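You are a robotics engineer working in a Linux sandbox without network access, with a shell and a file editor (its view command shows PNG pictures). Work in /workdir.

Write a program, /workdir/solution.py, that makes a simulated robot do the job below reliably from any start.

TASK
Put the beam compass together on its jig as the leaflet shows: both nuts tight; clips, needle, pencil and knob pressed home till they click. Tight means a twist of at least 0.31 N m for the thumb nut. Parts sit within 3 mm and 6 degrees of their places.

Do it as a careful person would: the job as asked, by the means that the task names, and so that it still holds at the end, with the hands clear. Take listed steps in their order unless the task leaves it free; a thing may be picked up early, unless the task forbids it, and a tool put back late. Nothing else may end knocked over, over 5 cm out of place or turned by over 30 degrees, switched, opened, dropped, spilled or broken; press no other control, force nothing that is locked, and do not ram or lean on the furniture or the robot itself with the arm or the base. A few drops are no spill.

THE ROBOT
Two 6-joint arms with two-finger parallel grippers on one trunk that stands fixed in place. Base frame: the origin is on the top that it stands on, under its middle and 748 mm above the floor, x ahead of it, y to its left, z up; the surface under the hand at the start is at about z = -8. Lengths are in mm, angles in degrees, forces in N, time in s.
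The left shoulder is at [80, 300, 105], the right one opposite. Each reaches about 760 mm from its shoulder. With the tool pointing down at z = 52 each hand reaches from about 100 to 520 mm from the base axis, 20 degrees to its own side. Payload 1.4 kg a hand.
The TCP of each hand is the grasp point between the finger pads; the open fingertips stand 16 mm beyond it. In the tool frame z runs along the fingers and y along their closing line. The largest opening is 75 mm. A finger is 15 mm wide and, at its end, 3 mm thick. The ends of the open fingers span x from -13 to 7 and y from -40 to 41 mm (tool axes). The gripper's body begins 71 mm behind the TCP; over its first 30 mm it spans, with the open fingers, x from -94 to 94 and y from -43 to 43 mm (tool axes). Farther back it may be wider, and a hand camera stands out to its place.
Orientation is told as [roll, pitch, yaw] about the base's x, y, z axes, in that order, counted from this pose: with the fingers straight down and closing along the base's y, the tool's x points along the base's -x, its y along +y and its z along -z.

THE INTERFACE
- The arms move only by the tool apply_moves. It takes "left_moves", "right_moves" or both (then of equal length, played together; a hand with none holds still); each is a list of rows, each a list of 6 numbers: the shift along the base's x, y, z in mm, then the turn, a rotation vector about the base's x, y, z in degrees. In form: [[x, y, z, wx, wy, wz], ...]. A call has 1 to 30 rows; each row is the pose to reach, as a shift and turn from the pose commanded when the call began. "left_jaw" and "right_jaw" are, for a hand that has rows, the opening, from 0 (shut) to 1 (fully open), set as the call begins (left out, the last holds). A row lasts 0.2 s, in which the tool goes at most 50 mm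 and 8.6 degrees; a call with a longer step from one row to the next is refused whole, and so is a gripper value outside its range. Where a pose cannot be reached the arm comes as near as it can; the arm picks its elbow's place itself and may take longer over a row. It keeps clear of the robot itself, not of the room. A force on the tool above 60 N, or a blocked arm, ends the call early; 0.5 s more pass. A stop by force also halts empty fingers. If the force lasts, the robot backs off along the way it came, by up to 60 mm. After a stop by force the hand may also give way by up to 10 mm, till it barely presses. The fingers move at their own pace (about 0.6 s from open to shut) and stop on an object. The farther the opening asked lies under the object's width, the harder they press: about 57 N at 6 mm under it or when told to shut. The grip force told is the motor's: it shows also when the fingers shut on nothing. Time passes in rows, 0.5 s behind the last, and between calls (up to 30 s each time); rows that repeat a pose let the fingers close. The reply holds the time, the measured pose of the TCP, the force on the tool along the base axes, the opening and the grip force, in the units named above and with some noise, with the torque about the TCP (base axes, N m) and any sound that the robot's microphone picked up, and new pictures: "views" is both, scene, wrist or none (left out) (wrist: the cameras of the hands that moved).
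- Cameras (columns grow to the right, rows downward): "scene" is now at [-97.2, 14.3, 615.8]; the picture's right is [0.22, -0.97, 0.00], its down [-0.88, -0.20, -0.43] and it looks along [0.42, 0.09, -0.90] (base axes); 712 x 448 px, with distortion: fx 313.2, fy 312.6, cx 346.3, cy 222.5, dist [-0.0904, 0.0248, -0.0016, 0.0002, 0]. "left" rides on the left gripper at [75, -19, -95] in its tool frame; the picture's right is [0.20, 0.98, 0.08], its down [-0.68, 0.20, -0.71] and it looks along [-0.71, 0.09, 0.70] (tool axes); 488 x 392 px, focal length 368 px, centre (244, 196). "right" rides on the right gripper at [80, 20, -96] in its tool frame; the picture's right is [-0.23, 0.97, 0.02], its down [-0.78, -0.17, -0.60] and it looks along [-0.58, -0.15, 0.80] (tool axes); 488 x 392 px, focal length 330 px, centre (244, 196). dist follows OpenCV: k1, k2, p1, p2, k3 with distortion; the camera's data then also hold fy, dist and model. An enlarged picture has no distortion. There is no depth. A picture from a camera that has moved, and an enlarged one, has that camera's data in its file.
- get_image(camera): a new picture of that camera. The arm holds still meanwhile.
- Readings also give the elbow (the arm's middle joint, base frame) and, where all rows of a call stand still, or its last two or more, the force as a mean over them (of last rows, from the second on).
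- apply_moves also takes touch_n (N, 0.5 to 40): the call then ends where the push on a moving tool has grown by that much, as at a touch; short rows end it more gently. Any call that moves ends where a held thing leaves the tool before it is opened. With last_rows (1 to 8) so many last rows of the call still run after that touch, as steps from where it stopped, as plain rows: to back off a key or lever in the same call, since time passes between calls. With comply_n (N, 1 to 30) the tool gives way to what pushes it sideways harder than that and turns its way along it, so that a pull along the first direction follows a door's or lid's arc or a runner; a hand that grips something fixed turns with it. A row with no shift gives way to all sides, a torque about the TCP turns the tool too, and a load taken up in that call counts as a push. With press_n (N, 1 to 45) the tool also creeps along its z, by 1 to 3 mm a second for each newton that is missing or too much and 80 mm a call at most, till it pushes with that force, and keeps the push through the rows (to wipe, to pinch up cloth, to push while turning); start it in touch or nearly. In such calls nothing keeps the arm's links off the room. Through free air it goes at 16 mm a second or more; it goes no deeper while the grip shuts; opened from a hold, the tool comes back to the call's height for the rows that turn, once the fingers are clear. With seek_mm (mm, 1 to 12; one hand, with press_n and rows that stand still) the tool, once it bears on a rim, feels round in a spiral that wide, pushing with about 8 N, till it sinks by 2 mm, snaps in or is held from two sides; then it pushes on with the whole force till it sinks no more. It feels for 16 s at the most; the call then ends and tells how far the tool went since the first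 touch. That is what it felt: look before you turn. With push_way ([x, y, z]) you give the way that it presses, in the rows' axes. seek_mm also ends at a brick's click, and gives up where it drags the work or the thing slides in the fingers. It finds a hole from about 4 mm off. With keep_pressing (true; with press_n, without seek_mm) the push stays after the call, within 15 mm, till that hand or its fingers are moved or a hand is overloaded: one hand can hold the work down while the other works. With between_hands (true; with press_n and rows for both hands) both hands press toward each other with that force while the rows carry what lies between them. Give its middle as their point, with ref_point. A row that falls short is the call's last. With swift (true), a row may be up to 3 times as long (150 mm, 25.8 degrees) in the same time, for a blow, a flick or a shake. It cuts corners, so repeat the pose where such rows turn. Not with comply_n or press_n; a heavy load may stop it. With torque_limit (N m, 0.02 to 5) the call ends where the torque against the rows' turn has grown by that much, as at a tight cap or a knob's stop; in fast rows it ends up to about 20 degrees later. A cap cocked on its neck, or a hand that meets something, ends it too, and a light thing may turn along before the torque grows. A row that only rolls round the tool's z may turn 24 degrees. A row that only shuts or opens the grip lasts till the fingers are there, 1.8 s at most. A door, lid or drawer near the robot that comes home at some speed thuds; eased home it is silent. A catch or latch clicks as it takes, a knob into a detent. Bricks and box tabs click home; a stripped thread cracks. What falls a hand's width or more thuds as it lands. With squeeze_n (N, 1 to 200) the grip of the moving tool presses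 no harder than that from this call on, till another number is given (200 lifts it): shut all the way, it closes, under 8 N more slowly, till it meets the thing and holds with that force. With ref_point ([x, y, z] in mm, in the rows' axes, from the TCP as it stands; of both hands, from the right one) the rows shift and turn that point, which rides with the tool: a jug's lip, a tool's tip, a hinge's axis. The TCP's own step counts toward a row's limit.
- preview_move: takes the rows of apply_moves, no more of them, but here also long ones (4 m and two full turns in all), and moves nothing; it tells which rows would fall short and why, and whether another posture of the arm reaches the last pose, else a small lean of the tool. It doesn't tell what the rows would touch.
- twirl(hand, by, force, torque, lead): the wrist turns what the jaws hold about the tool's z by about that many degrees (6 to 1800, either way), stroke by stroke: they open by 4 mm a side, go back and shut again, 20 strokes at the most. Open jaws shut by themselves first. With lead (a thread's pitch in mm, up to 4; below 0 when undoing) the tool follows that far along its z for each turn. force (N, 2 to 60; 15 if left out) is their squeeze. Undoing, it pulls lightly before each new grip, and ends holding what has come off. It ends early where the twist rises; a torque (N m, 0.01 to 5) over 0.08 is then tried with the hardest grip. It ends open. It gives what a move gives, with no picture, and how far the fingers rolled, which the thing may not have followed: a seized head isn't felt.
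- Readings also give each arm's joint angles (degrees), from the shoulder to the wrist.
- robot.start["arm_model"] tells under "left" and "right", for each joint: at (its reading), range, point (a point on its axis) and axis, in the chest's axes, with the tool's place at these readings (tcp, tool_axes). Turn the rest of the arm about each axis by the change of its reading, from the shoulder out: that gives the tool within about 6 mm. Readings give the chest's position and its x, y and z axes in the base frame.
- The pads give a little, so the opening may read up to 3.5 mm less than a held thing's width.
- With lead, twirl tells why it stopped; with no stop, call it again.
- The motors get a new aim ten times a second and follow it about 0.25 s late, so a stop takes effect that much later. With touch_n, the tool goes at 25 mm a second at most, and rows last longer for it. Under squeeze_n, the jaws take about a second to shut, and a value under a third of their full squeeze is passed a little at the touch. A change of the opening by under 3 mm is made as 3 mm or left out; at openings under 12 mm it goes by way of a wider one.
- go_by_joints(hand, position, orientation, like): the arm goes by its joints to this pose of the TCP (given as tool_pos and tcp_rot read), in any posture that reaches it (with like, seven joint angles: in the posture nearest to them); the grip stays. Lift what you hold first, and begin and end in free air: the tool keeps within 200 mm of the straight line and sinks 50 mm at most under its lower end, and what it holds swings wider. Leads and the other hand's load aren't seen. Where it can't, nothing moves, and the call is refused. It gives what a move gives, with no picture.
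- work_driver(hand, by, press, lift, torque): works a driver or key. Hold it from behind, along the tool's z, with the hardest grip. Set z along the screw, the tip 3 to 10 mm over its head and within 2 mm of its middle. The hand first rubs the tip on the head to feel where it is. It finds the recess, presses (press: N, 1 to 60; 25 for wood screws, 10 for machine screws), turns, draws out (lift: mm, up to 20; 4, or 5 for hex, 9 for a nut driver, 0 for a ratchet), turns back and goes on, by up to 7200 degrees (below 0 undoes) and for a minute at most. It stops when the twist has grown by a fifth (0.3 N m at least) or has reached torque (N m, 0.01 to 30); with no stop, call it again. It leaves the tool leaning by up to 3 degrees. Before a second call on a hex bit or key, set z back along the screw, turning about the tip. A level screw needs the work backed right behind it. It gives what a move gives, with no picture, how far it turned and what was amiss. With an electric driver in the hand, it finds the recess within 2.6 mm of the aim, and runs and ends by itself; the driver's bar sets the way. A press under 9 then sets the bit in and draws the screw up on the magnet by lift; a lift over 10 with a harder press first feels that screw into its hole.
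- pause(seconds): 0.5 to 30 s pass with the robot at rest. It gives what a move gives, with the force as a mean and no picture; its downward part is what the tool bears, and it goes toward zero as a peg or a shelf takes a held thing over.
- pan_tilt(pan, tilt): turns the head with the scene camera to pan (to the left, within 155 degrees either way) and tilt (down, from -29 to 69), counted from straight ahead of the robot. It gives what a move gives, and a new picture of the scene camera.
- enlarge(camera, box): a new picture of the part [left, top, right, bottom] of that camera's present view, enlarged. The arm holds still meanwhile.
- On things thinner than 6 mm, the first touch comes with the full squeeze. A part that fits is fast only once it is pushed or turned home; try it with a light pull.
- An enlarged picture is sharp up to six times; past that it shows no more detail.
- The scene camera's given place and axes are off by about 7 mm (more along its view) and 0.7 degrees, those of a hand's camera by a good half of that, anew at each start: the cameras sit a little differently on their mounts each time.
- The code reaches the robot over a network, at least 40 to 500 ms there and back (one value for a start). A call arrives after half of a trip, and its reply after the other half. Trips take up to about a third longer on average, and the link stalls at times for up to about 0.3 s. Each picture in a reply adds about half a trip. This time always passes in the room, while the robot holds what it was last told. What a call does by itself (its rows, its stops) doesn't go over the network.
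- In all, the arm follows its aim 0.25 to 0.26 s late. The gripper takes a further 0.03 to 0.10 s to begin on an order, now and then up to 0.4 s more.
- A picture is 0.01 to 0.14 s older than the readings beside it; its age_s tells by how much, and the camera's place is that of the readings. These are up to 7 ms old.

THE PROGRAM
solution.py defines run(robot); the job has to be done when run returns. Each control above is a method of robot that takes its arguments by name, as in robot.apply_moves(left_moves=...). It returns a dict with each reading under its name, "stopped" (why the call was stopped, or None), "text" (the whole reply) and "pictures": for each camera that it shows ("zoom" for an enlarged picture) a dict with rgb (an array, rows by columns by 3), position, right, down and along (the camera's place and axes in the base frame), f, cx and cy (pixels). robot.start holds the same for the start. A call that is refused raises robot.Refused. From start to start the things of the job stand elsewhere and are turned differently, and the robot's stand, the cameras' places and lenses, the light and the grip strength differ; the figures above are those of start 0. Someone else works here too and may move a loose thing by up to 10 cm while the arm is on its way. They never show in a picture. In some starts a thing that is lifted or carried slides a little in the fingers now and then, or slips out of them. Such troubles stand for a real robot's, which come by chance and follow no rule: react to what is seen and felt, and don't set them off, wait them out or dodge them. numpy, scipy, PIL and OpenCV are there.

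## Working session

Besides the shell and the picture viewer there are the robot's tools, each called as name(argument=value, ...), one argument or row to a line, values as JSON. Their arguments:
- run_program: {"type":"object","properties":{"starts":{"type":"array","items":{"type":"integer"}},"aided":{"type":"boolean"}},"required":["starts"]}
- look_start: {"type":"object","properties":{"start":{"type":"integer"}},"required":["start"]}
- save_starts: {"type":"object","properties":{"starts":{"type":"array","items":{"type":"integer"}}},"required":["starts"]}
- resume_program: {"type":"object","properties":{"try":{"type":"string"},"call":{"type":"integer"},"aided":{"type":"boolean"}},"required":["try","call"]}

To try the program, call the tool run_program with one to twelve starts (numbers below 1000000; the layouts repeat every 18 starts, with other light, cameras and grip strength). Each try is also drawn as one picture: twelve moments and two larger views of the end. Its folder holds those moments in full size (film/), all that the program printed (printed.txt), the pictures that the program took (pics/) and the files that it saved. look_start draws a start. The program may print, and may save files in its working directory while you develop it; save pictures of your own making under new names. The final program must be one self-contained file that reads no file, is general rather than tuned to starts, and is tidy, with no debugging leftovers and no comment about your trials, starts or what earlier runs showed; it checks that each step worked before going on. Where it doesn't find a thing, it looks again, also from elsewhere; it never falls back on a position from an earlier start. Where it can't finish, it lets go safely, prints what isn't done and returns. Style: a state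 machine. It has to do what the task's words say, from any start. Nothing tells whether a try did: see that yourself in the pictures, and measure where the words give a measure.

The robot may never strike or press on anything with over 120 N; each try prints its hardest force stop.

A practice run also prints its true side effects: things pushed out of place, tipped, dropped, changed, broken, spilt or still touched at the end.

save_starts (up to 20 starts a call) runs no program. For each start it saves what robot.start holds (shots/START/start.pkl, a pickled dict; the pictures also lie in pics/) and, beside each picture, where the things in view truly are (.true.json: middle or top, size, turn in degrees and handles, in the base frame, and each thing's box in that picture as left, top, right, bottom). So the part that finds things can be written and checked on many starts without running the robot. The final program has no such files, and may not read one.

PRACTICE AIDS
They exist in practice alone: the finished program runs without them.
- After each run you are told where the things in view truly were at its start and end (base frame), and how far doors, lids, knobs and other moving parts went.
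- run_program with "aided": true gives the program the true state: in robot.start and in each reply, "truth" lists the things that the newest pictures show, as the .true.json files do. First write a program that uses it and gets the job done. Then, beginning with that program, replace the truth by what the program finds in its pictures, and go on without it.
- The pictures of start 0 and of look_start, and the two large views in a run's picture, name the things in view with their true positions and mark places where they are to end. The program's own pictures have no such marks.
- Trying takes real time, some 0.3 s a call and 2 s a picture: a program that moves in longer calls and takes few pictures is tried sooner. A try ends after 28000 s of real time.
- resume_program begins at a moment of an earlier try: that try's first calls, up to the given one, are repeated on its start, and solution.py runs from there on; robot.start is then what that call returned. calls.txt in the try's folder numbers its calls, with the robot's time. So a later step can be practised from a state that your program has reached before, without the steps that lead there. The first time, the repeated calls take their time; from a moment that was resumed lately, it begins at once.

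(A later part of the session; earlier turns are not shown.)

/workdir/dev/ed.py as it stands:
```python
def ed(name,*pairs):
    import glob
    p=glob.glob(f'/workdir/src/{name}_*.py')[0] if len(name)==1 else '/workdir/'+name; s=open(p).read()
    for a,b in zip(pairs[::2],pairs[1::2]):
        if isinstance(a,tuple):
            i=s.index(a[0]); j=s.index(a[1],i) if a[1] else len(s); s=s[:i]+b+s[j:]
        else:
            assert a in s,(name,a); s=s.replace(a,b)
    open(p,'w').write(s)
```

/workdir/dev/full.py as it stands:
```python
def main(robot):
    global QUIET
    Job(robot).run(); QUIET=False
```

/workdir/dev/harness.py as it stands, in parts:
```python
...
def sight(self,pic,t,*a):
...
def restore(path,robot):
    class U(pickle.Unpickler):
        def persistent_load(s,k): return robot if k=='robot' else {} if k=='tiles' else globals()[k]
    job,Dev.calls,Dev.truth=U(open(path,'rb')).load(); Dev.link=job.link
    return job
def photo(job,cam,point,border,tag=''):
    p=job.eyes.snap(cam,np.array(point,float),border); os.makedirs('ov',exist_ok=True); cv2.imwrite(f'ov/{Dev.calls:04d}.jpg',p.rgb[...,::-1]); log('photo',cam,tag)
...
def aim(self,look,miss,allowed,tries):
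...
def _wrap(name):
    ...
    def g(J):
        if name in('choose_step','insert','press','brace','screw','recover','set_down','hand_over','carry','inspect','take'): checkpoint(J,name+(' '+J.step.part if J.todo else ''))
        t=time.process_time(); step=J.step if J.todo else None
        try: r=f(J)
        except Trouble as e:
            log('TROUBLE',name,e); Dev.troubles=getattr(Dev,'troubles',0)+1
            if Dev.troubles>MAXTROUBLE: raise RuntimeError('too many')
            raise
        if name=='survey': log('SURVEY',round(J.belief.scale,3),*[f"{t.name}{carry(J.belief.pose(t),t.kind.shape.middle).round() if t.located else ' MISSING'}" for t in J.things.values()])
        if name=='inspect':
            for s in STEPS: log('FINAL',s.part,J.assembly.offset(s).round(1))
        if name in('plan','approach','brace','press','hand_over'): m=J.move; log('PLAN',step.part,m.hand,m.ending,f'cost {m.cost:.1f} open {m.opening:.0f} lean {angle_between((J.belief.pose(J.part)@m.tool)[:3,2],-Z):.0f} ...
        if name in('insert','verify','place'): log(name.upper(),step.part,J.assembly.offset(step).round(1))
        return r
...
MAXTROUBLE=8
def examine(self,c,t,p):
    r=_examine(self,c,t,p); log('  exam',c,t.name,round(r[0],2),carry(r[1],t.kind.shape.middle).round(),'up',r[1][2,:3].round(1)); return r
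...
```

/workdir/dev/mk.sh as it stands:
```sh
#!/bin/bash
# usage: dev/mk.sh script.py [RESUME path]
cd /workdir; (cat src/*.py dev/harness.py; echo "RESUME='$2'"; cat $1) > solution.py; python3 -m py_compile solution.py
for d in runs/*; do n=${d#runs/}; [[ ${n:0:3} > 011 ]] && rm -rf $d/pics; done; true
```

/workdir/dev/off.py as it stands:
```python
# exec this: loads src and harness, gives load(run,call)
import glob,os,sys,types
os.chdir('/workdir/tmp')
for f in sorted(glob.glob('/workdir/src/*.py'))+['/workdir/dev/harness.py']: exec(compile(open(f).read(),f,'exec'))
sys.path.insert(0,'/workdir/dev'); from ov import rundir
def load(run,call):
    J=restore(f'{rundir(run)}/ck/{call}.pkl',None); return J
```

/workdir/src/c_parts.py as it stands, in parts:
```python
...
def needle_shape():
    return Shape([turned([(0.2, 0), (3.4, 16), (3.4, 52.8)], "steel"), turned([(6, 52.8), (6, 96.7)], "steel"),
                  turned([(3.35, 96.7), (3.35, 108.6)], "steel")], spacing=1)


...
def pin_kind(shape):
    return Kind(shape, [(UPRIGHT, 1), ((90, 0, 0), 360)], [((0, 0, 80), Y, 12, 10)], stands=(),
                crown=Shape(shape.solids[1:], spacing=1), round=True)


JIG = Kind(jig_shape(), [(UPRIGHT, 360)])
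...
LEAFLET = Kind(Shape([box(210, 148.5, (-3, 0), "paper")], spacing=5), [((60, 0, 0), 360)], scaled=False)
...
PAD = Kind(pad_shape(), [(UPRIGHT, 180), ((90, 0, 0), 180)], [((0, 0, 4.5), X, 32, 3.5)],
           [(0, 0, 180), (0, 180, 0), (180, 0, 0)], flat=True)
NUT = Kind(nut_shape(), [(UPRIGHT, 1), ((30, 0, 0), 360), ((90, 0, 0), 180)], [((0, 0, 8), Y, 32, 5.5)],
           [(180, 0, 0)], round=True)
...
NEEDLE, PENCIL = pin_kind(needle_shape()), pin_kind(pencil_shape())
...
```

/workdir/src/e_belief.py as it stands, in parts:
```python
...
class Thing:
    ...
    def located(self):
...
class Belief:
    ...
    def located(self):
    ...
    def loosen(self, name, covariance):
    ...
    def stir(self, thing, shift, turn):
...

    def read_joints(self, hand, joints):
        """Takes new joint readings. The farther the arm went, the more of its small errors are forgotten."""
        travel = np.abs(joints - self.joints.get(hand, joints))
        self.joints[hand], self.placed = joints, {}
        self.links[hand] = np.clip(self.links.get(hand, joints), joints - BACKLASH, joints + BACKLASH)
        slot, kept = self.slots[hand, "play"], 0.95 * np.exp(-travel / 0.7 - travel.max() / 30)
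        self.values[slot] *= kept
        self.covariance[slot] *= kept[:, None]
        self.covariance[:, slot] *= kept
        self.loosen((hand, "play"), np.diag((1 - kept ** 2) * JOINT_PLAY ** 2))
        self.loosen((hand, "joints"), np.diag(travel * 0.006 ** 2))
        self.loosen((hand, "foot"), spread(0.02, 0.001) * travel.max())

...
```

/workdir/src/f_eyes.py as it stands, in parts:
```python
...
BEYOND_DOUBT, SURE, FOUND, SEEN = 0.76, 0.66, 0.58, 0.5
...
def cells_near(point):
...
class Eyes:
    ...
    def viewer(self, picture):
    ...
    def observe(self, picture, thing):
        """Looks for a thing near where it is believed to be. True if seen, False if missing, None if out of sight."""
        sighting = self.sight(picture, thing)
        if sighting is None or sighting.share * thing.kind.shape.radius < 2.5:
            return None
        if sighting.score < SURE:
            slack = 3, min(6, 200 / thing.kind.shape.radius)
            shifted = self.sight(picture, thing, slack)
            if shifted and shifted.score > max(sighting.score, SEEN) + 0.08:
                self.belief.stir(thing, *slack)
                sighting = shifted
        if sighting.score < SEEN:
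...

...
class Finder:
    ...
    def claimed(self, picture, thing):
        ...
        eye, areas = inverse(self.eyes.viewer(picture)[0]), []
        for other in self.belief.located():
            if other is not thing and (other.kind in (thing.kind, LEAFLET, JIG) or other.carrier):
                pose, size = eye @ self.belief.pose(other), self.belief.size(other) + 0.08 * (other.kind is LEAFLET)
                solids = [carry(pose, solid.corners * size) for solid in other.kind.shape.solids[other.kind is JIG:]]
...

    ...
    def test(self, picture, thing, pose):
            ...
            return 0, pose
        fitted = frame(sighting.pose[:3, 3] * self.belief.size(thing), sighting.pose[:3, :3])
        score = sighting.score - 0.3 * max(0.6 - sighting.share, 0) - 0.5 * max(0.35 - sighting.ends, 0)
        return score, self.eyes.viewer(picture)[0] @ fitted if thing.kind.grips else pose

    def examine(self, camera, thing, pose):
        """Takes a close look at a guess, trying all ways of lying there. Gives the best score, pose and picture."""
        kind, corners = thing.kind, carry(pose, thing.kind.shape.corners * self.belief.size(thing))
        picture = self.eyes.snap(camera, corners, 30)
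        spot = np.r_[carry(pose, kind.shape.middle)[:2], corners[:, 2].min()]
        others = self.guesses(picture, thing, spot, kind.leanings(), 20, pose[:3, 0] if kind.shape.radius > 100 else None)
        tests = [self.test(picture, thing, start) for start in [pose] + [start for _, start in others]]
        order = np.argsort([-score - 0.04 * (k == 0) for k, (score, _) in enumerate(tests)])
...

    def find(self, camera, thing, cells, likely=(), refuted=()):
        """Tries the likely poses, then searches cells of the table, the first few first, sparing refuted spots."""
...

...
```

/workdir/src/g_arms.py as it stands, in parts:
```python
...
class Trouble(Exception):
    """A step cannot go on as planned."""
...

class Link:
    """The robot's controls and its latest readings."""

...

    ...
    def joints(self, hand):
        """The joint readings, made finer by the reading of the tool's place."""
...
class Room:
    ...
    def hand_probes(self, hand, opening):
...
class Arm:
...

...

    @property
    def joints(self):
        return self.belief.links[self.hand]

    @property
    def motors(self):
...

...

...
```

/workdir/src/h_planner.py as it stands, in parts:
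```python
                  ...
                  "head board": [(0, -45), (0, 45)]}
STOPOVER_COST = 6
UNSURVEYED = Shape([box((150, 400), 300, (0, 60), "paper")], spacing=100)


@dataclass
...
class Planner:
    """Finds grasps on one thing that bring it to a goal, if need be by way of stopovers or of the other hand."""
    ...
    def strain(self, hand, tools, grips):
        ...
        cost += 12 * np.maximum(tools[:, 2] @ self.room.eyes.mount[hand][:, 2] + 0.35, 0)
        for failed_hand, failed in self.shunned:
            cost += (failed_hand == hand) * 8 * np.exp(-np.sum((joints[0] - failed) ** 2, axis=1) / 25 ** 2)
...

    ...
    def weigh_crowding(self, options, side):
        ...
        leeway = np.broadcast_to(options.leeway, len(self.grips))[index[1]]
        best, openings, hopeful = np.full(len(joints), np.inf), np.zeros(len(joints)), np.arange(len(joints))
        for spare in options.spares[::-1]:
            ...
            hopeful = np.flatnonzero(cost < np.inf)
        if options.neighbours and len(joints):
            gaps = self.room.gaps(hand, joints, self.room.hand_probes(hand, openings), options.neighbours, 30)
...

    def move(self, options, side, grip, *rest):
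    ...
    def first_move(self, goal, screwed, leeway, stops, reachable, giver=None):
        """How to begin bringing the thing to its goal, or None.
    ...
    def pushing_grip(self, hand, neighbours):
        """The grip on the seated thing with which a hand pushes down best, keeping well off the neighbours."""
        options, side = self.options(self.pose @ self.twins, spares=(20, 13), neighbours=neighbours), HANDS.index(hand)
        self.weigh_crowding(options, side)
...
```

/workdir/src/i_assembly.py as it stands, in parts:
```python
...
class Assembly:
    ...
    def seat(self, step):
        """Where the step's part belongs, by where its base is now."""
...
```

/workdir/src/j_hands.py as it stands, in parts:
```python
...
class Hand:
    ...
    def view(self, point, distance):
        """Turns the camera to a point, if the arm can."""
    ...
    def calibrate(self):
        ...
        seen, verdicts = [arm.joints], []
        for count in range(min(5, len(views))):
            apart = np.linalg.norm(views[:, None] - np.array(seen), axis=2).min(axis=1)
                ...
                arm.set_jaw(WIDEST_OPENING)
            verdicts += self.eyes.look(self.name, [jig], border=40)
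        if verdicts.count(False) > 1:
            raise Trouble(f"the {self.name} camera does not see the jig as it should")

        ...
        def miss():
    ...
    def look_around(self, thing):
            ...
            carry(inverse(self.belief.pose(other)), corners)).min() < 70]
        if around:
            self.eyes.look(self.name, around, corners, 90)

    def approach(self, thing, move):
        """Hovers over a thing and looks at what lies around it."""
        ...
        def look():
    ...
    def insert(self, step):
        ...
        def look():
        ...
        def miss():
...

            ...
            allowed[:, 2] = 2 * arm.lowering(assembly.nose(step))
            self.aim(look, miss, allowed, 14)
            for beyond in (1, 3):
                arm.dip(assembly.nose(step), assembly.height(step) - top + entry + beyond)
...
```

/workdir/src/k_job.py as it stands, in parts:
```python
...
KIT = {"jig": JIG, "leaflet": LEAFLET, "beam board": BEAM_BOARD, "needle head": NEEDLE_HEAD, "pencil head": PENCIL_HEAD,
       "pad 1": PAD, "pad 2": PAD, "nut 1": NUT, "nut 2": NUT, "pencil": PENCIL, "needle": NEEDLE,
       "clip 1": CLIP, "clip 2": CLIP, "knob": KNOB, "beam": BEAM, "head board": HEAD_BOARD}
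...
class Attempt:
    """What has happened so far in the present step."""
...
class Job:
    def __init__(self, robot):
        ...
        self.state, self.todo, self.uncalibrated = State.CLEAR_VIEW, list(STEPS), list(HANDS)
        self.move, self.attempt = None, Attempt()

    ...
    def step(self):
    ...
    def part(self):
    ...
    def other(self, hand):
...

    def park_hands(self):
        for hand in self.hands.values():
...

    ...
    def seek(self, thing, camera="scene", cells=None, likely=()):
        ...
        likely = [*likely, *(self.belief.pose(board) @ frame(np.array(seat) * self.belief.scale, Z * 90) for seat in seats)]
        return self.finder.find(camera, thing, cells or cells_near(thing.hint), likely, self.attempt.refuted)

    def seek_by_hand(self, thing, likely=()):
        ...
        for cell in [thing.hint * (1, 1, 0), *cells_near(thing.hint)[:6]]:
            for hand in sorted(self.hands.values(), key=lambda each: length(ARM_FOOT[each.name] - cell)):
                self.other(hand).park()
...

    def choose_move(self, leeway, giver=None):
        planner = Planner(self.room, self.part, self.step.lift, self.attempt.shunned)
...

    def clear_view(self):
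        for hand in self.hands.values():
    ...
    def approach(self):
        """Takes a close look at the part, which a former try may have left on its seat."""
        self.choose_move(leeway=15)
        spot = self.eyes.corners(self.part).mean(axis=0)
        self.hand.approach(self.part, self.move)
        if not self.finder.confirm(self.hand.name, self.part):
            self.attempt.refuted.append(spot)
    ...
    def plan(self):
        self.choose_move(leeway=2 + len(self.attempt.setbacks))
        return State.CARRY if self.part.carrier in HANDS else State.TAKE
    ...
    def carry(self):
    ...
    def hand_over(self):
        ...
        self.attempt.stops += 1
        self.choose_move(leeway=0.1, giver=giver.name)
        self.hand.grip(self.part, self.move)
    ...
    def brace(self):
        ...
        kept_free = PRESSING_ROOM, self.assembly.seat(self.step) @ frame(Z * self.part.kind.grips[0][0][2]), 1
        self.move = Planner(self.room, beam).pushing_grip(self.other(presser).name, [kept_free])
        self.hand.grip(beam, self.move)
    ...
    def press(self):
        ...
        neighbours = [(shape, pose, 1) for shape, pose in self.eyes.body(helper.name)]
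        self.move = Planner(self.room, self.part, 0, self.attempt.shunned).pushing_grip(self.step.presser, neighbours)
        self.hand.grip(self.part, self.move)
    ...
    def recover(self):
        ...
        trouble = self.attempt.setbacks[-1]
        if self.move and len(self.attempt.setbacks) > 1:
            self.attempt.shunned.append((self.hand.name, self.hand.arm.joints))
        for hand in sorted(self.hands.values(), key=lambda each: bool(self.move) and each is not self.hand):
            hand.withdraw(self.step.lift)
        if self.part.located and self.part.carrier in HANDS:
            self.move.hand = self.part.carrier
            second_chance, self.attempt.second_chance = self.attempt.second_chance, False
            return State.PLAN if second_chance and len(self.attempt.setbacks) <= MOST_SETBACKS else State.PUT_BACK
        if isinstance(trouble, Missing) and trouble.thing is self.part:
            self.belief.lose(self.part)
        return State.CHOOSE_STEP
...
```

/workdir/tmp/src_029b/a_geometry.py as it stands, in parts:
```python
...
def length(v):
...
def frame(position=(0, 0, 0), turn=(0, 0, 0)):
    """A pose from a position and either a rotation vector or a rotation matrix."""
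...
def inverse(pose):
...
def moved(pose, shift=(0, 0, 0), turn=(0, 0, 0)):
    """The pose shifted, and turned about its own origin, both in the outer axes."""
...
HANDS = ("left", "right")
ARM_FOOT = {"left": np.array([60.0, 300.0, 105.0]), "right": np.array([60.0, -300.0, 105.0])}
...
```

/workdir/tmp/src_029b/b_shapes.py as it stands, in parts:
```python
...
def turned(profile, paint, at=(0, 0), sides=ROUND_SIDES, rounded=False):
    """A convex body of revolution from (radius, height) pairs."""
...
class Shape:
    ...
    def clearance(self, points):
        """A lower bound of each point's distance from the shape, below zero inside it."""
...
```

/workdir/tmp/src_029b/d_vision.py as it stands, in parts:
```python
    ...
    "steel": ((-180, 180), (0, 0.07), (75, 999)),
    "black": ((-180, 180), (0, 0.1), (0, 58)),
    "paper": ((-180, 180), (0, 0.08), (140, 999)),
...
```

```bash
cd /workdir; cat > tmp/e.py <<'E'
exec(open('/workdir/dev/ed.py').read())
ed('h',
'''        for failed_hand, failed in self.shunned:''',
'''        for foot, (point, radius) in itertools.product(ARM_FOOT.values(), KEPT_OFF_THE_FEET):
            room = np.linalg.norm((tools[:, :3] @ (*point, 1) - foot)[:, :2], axis=1) - radius
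            cost += np.where(room > 0, (np.maximum(24 - room, 0) / 7) ** 2, np.inf)
        for failed_hand, failed in self.shunned:''',
'''STOPOVER_COST = 6
''','''STOPOVER_COST = 6
KEPT_OFF_THE_FEET = (((-38, 0, -80), 137), ((80, 0, -120), 85))
PRESSING_SAG = 6
''',
('''        best, openings, hopeful =''','''        if options.neighbours and'''),
'''        best, openings = np.full(len(joints), np.inf), np.zeros(len(joints))

        def gaps_with(spare, hopeful):
            gaps = np.full(len(joints), -100.0)
            for some in (hopeful[k:k + 200] for k in range(0, len(hopeful), 200)):
                probes = self.room.hand_probes(hand, widths[some] + spare)
                gaps[some] = self.room.gaps(hand, joints[some], probes, self.obstacles, 5)
            return gaps

        gaps = shut = gaps_with(0, np.arange(len(joints)))
        for spare in options.spares[::-1]:
            gaps = np.minimum(gaps_with(spare, np.flatnonzero(0.5 - gaps < leeway)), shut)
            cost = np.minimum((np.maximum(5 - gaps, 0) / 2.5) ** 2, 4) + (options.spares[0] - spare) / 10
            cost += np.where(0.5 - gaps < leeway, 8 * np.maximum(0.5 - gaps, 0) / leeway, np.inf)
            best, openings = np.minimum(cost, best), np.where(cost < best, widths + spare, openings)
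''',
'''        options, side = self.options(self.pose @ self.twins, spares=(20, 13)''',
'''        self.pose = moved(self.pose, -Z * PRESSING_SAG)
        options, side = self.options(self.pose @ self.twins, spares=(20, 13)''')
ed('c',
'''turned([(0.2, 0), (3.4, 16), (3.4, 52.8)], "steel")''','''turned([(0.2, 0), (3.4, 16), (3.4, 52.8)], "mirror")''',
'''[((0, 0, 80), Y, 12, 10)], stands=(),''','''[((0, 0, 80), Y, 12, 10)], stands=((90, 0, 0),),''')
ed('d','''    "black": ((-180''','''    "mirror": ((-180, 180), (0, 0.3), (40, 999)),
    "black": ((-180''')
ed('f',
'''            if shifted and shifted.score > max(sighting.score, SEEN) + 0.08:
                self.belief.stir(thing, *slack)
''','''            if shifted and shifted.score > max(sighting.score, SEEN) + 0.08 and shifted.share * radius > 10:
                self.belief.stir(thing, *slack)
                if thing.kind is JIG and picture.camera in HANDS:
                    self.belief.doubt_errors(picture.camera, 0.15)
''',
'''        sighting = self.sight(picture, thing)
        if sighting is None or sighting.share * thing.kind.shape.radius < 2.5:''',
'''        sighting, radius = self.sight(picture, thing), thing.kind.shape.radius
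        if sighting is None or sighting.share * radius < 2.5:''',
'min(6, 200 / thing.kind.shape.radius)','min(6, 200 / radius)',
'''shifted.share * radius > 10:''','''shifted.share > min(0.35, 10 / radius):''',
'''(other.kind in (thing.kind, LEAFLET, JIG) or other.carrier):''',
'''(alike or other.kind in (LEAFLET, JIG) or other.carrier):''',
'''        for other in self.belief.located():
            if other is not thing and (alike''','''        for other in self.belief.located():
            alike = thing.kind.grips and set(other.kind.shape.paints) & set(thing.kind.shape.paints)
            if other is not thing and (alike''',
('''        fitted = frame(sighting.pose[:3, 3]''','''    def examine'''),
'''        score = sighting.score - 0.3 * max(0.6 - sighting.share, 0) - 0.5 * max(0.35 - sighting.ends, 0)
        if not thing.kind.grips:
            return score, pose
        pose = self.eyes.viewer(picture)[0] @ frame(sighting.pose[:3, 3] * self.belief.scale, sighting.pose[:3, :3])
        corners = carry(inverse(self.belief.pose(self.jig)) @ pose, thing.kind.shape.corners * self.belief.scale)
        afloat = corners[:, 2].min() - (24 if thing.kind.shape.radius > 50 else 14)
        on_jig = JIG.shape.clearance(corners * (1, 1, 0) + 15 * Z).min() < 5
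        return score - 0.03 * max(afloat, 0) * (not on_jig), pose

''')
ed('e','''    def read_joints(''','''    def doubt_errors(self, hand, share):
        """Takes back some trust in what has been learnt about an arm."""
        for name in ("foot", "joints", "sag"):
            slot = self.slots[hand, name]
            self.loosen((hand, name), share ** 2 * self.first_covariance[slot, slot])

    def read_joints(''')
ed('j',
'''        for count in range(min(5, len(views))):''','''        for count in range(min(7, len(views))):''',
'''            verdicts += self.eyes.look(self.name, [jig], border=40)
''','''            for _ in range(1 + (count < 2)):
                self.belief.doubt_errors(self.name, 0.25 * (count < 3))
                verdicts += self.eyes.look(self.name, [jig], border=40)
''',
'''verdicts.count(False) > 1''','''verdicts[-5:].count(False) > 1''',
'''        if around:
''','''        for other in around:
            if other.carrier is None and other.kind is not JIG:
                self.belief.stir(other, 1.5, 0.3)
        if around:
''',
'''            self.aim(look, miss, allowed, 14)
''','''            if self.aim(look, miss, allowed, 14) > 1 and length(miss()[0][:3]) > 3.5:
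                raise Trouble(f"the {step.part} does not get over its seat")
''')
ed('k',
'''        self.move, self.attempt = None, Attempt()''','''        self.hand, self.move, self.attempt = self.hands["left"], None, Attempt()''',
'''    @property
    def hand(self):
        return self.hands[self.move.hand]

''','',
'''    def park_hands(self):''','''    def hands_near(self, point):
        return sorted(self.hands.values(), key=lambda hand: length(ARM_FOOT[hand.name] - point))

    def park_hands(self):''',
'''sorted(self.hands.values(), key=lambda each: length(ARM_FOOT[each.name] - cell))''','self.hands_near(cell)',
'''cells or cells_near(thing.hint), likely''','''cells, likely''',
'''        return self.finder.find(camera''','''        cells = cells or cells_near(thing.hint)[:9 if thing.kind.grips and len(self.attempt.setbacks) < 2 else None]
        return self.finder.find(camera''',
('''    def choose_move(''','''    def clear_view'''),
'''    def adopt(self, move):
        if move is None:
            raise Unreachable(self.part)
        self.move, self.hand = move, self.hands[move.hand]

    def next_move(self, leeway, giver=None):
        planner = Planner(self.room, self.part, self.step.lift, self.attempt.shunned)
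        return planner.first_move(self.assembly.seat(self.step), self.step.fastening == "screw", leeway,
                                  self.attempt.stops, self.reachable, giver)

''',
('''        self.choose_move(leeway=15)''','''        if not self.finder.confirm'''),
'''        move, spot = self.next_move(leeway=15), self.eyes.corners(self.part).mean(axis=0)
        if move:
            self.adopt(move)
            self.hand.approach(self.part, move)
        else:
            self.park_hands()
            self.hand = next((hand for hand in self.hands_near(spot) if hand.view(spot, 220)), self.hand)
''',
'self.choose_move(leeway=2 + len(self.attempt.setbacks))','self.adopt(self.next_move(leeway=2 + len(self.attempt.setbacks)))',
'self.choose_move(leeway=0.1, giver=giver.name)','self.adopt(self.next_move(leeway=0.1, giver=giver.name))',
'self.move = Planner(self.room, beam).pushing_grip(self.other(presser).name, [kept_free])','self.adopt(Planner(self.room, beam).pushing_grip(self.other(presser).name, [kept_free]))',
'self.move = Planner(self.room, self.part, 0, self.attempt.shunned).pushing_grip(self.step.presser, neighbours)','self.adopt(Planner(self.room, self.part, 0, self.attempt.shunned).pushing_grip(self.step.presser, neighbours))',
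'if self.move and len(self.attempt.setbacks) > 1:','if len(self.attempt.setbacks) > 1:',
'key=lambda each: bool(self.move) and each is not self.hand','key=lambda each: each is not self.hand',
'self.move.hand = self.part.carrier','self.hand = self.hands[self.part.carrier]',
'''        if isinstance(trouble, Missing) and trouble.thing is self.part:
''','''        if isinstance(trouble, Missing) and trouble.thing is self.part and self.part.located:
            if isinstance(trouble, Unreachable):
                self.attempt.refuted.append(self.eyes.corners(self.part).mean(axis=0))
''',
'''       "pad 1": PAD, "pad 2": PAD, "nut 1": NUT, "nut 2": NUT, "pencil": PENCIL, "needle": NEEDLE,''',
'''       "pencil": PENCIL, "needle": NEEDLE, "pad 1": PAD, "pad 2": PAD, "nut 1": NUT, "nut 2": NUT,''')
ed('g','''class Link:''','''class Unreachable(Missing):
    """A thing cannot be moved on from where it is believed to be."""

    def __str__(self):
        return f"no hand can bring the {self.thing.name} to its place"


class Link:''')
ed('dev/harness.py','''Dev.link=job.link
''','''Dev.link=job.link
    if 'hand' not in job.__dict__: job.hand=job.hands[job.move.hand if job.move else 'left']
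''',"if name in('plan','approach','brace','press','hand_over'):","if name in('plan','approach','brace','press','hand_over') and J.move:")
E
python3 tmp/e.py; cat exp/pl.py | head -40
```

```text
# offline planning over the surveyed layouts
exec(open('/workdir/dev/off.py').read())
def make(l):
    J=Job(types.SimpleNamespace(start=pickle.load(open(f'/workdir/shots/{l}/start.pkl','rb')))); B=J.belief; sc,out,hi=pickle.load(open(f'/workdir/tmp/sv/{l}.pkl','rb')); B.values[0]=sc
    J.things['head board'].kind=Kind(Shape([slab(hi[0],(-hi[1],hi[1]),(1,8),'pine')]),[])
    for n,p in out.items():
        if 'board' in n: p[2,3]=out['jig'][2,3]
        B.put(J.things[n],p,spread(1,1))
    for n in out:
        t=J.things[n]
        if t.kind.grips and t.kind not in(NEEDLE,PENCIL):
            c=J.eyes.corners(t); m=c.mean(0); m[2]=out['jig'][2,3]+4
            on=any(J.things[b].kind.shape.clearance(carry(inverse(out[b]),m[None])/sc)[0]<0 for b in('head board','beam board'))
            z=out['jig'][2,3]+8*sc*on
            if t.kind is BEAM and on and l not in(10,17): z+=9.3*sc
            B.put(t,moved(out[n],Z*(z-c[:,2].min())),spread(1,1))
    if not J.things['needle'].located: B.put(J.things['needle'],out['beam board']@frame(np.array((3.2,-117.1,12))*sc),spread(1,1))
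    if not J.things['beam'].located: B.put(J.things['beam'],frame((162,-87,out['jig'][2,3]),Z*-84),spread(1,1))
    rng=np.random.default_rng(l+int(os.environ.get('SEED',0)))
    for h in HANDS: B.read_joints(h,PARKED[h]); s=B.slots[h,'joints']; B.values[s]=rng.normal(size=6)*[1.5,1.5,2,2.5,2,3]*('SEED' in os.environ)
    return J
if len(sys.argv)>1:
  for l in map(int,sys.argv[1:]):
    J=make(l); B=J.belief; o=[]; t0=time.process_time()
    for s in STEPS:
        t=J.things[s.part]; w=''
        for k in range(5):
            if os.environ.get('ONLY') and s.part.split()[0] not in os.environ['ONLY']: break
            P=lambda lw:Planner(J.room,t,s.lift).first_move(J.assembly.seat(s),s.fastening=='screw',lw,k,lambda *a:True)
            m=P(2) or (w:=w+'!') and P(6)
            if m is None: w+='NONE'; break
            f=lambda p:f"{angle_between(p[:3,2],-Z)*(1 if p[2,0]<0.02 else -1):.0f}"
            w+=(f"{m.cost:.0f}" if k==0 else '>')+m.hand[0].upper()+(f"{f(B.pose(t)@m.tool)}/{f(m.target@m.tool)}" if m.cost>8 or k else '')
            B.put(t,m.place,spread(1,1))
            if m.ending=='insert': break
        J.assembly.expect(s)
        if w: o.append(s.part[0]+w)
    print(l,*o,f'{time.process_time()-t0:.0f}s',flush=True)
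```

```bash
cd /workdir; (python3 exp/pl.py 0 1 2 3 4 5 6 7 8 > tmp/p1.txt 2>&1 &  python3 exp/pl.py 9 10 11 12 13 14 15 16 17 > tmp/p2.txt 2>&1; wait); cat tmp/p1.txt tmp/p2.txt
```

```text
0 n0L p1L b9R-8/-7>R15/15 p5L p5L n2L n3L c29R-15/-15>R-38/37>L-7/-8 c20R-31/60 n4L p3R k14R-14/67 37s
1 n2L p2L b2L p5L p5L n2L n2L c17R-40/38>L0/0 c15R-22/67 n3L p3L k14R34/-37>L8/7 35s
2 n1L p3L b2R p5L p7L n2L n6L c33R24/-53>L23/23 c19R32/-45>R15/15 n5R p5R k13R28/-52 43s
3 n0L p2L b22R5/45>L47/15 p5L p6L n2L n5L c28L43/-45>L15/15 c20R1/0>R-45/45 n5R p3R k15L20/-60 31s
4 n0L p1L b5R p5L p5L n2L n3L c24R-7/-8>L-45/45 c17R32/-45>R15/15 n5R p3R k10R33/-45 32s
5 n1L p2L b8R p5L p6L n2L n3L c!53R-45/-15>R-37/38>R15/15 c17R29/-45>R15/15 n7R p4R k11R29/-60 39s
6 n0L p2L b6R p5L p5L n2L n3L c17R29/-45>L22/23 c20R2/0>R-37/52 n6L p9L-38/-37 k11R36/-52 28s
7 n1L p7L>R0/0 b2R p5R p7R n2R n3R c21R-7/-7>L-45/45 c24R15/15>L30/-45>R15/15 n4R p4R k13R30/-53 22s
8 n0L p2L b3R p5L p6L n2L n7L c24L32/-45>L15/15 c15R-39/52 n4R p3R k17L14/-60 15s
9 n0L p9L23/22>L0/0 b1L p6L p4L n2L n2L c22L32/-45>L0/0 c21L-46/30>L0/0 n3L p4L k16L-8/-2>L-47/37 38s
10 n1L p1L b!11R15/15 p4L p6L n2L n2L c33R-19/0>L-45/45 c22R-41/52 n5L p3R k10L22/-60 41s
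11 n0L p1L b3R p4L p5L n2L n4L c28L19/8>L-45/45 c6R n4L p8L k14R35/-52 32s
12 n0L p0L b2R p5L p7L n2L n14L-31/-30>L7/8 c22R33/-45>L22/23 c16R31/-45>R15/15 n6L p3R k10R35/-53 47s
13 n0L p2L b9R-15/-7>R15/15 p5L p5L n2L n6L c21R-30/45>L0/0 c16R-29/60 n4L p4L k12L21/-60 41s
14 n1L p1L b6R p5L p5L n2L n12L-23/-22>L8/8 c!39R-27/-22>R-37/38>R15/15 c20R2/0>R-45/45 n14L33/30 p3R k11L28/-60 56s
Traceback (most recent call last):
  File "/workdir/exp/pl.py", line 24, in <module>
    J=make(l); B=J.belief; o=[]; t0=time.process_time()
  File "/workdir/exp/pl.py", line 4, in make
    J=Job(types.SimpleNamespace(start=pickle.load(open(f'/workdir/shots/{l}/start.pkl','rb')))); B=J.belief; sc,out,hi=pickle.load(open(f'/workdir/tmp/sv/{l}.pkl','rb')); B.values[0]=sc
                                                                                                                                   ~~~~^^^^^^^^^^^^^^^^^^^^^^^^^^^^^^^^^
FileNotFoundError: [Errno 2] No such file or directory: '/workdir/tmp/sv/15.pkl'
```

```bash
cd /workdir; dev/mk.sh dev/full.py; df -h . | tail -1
```

```text
/dev/vda        252G  7.5G   74G  10% /
```

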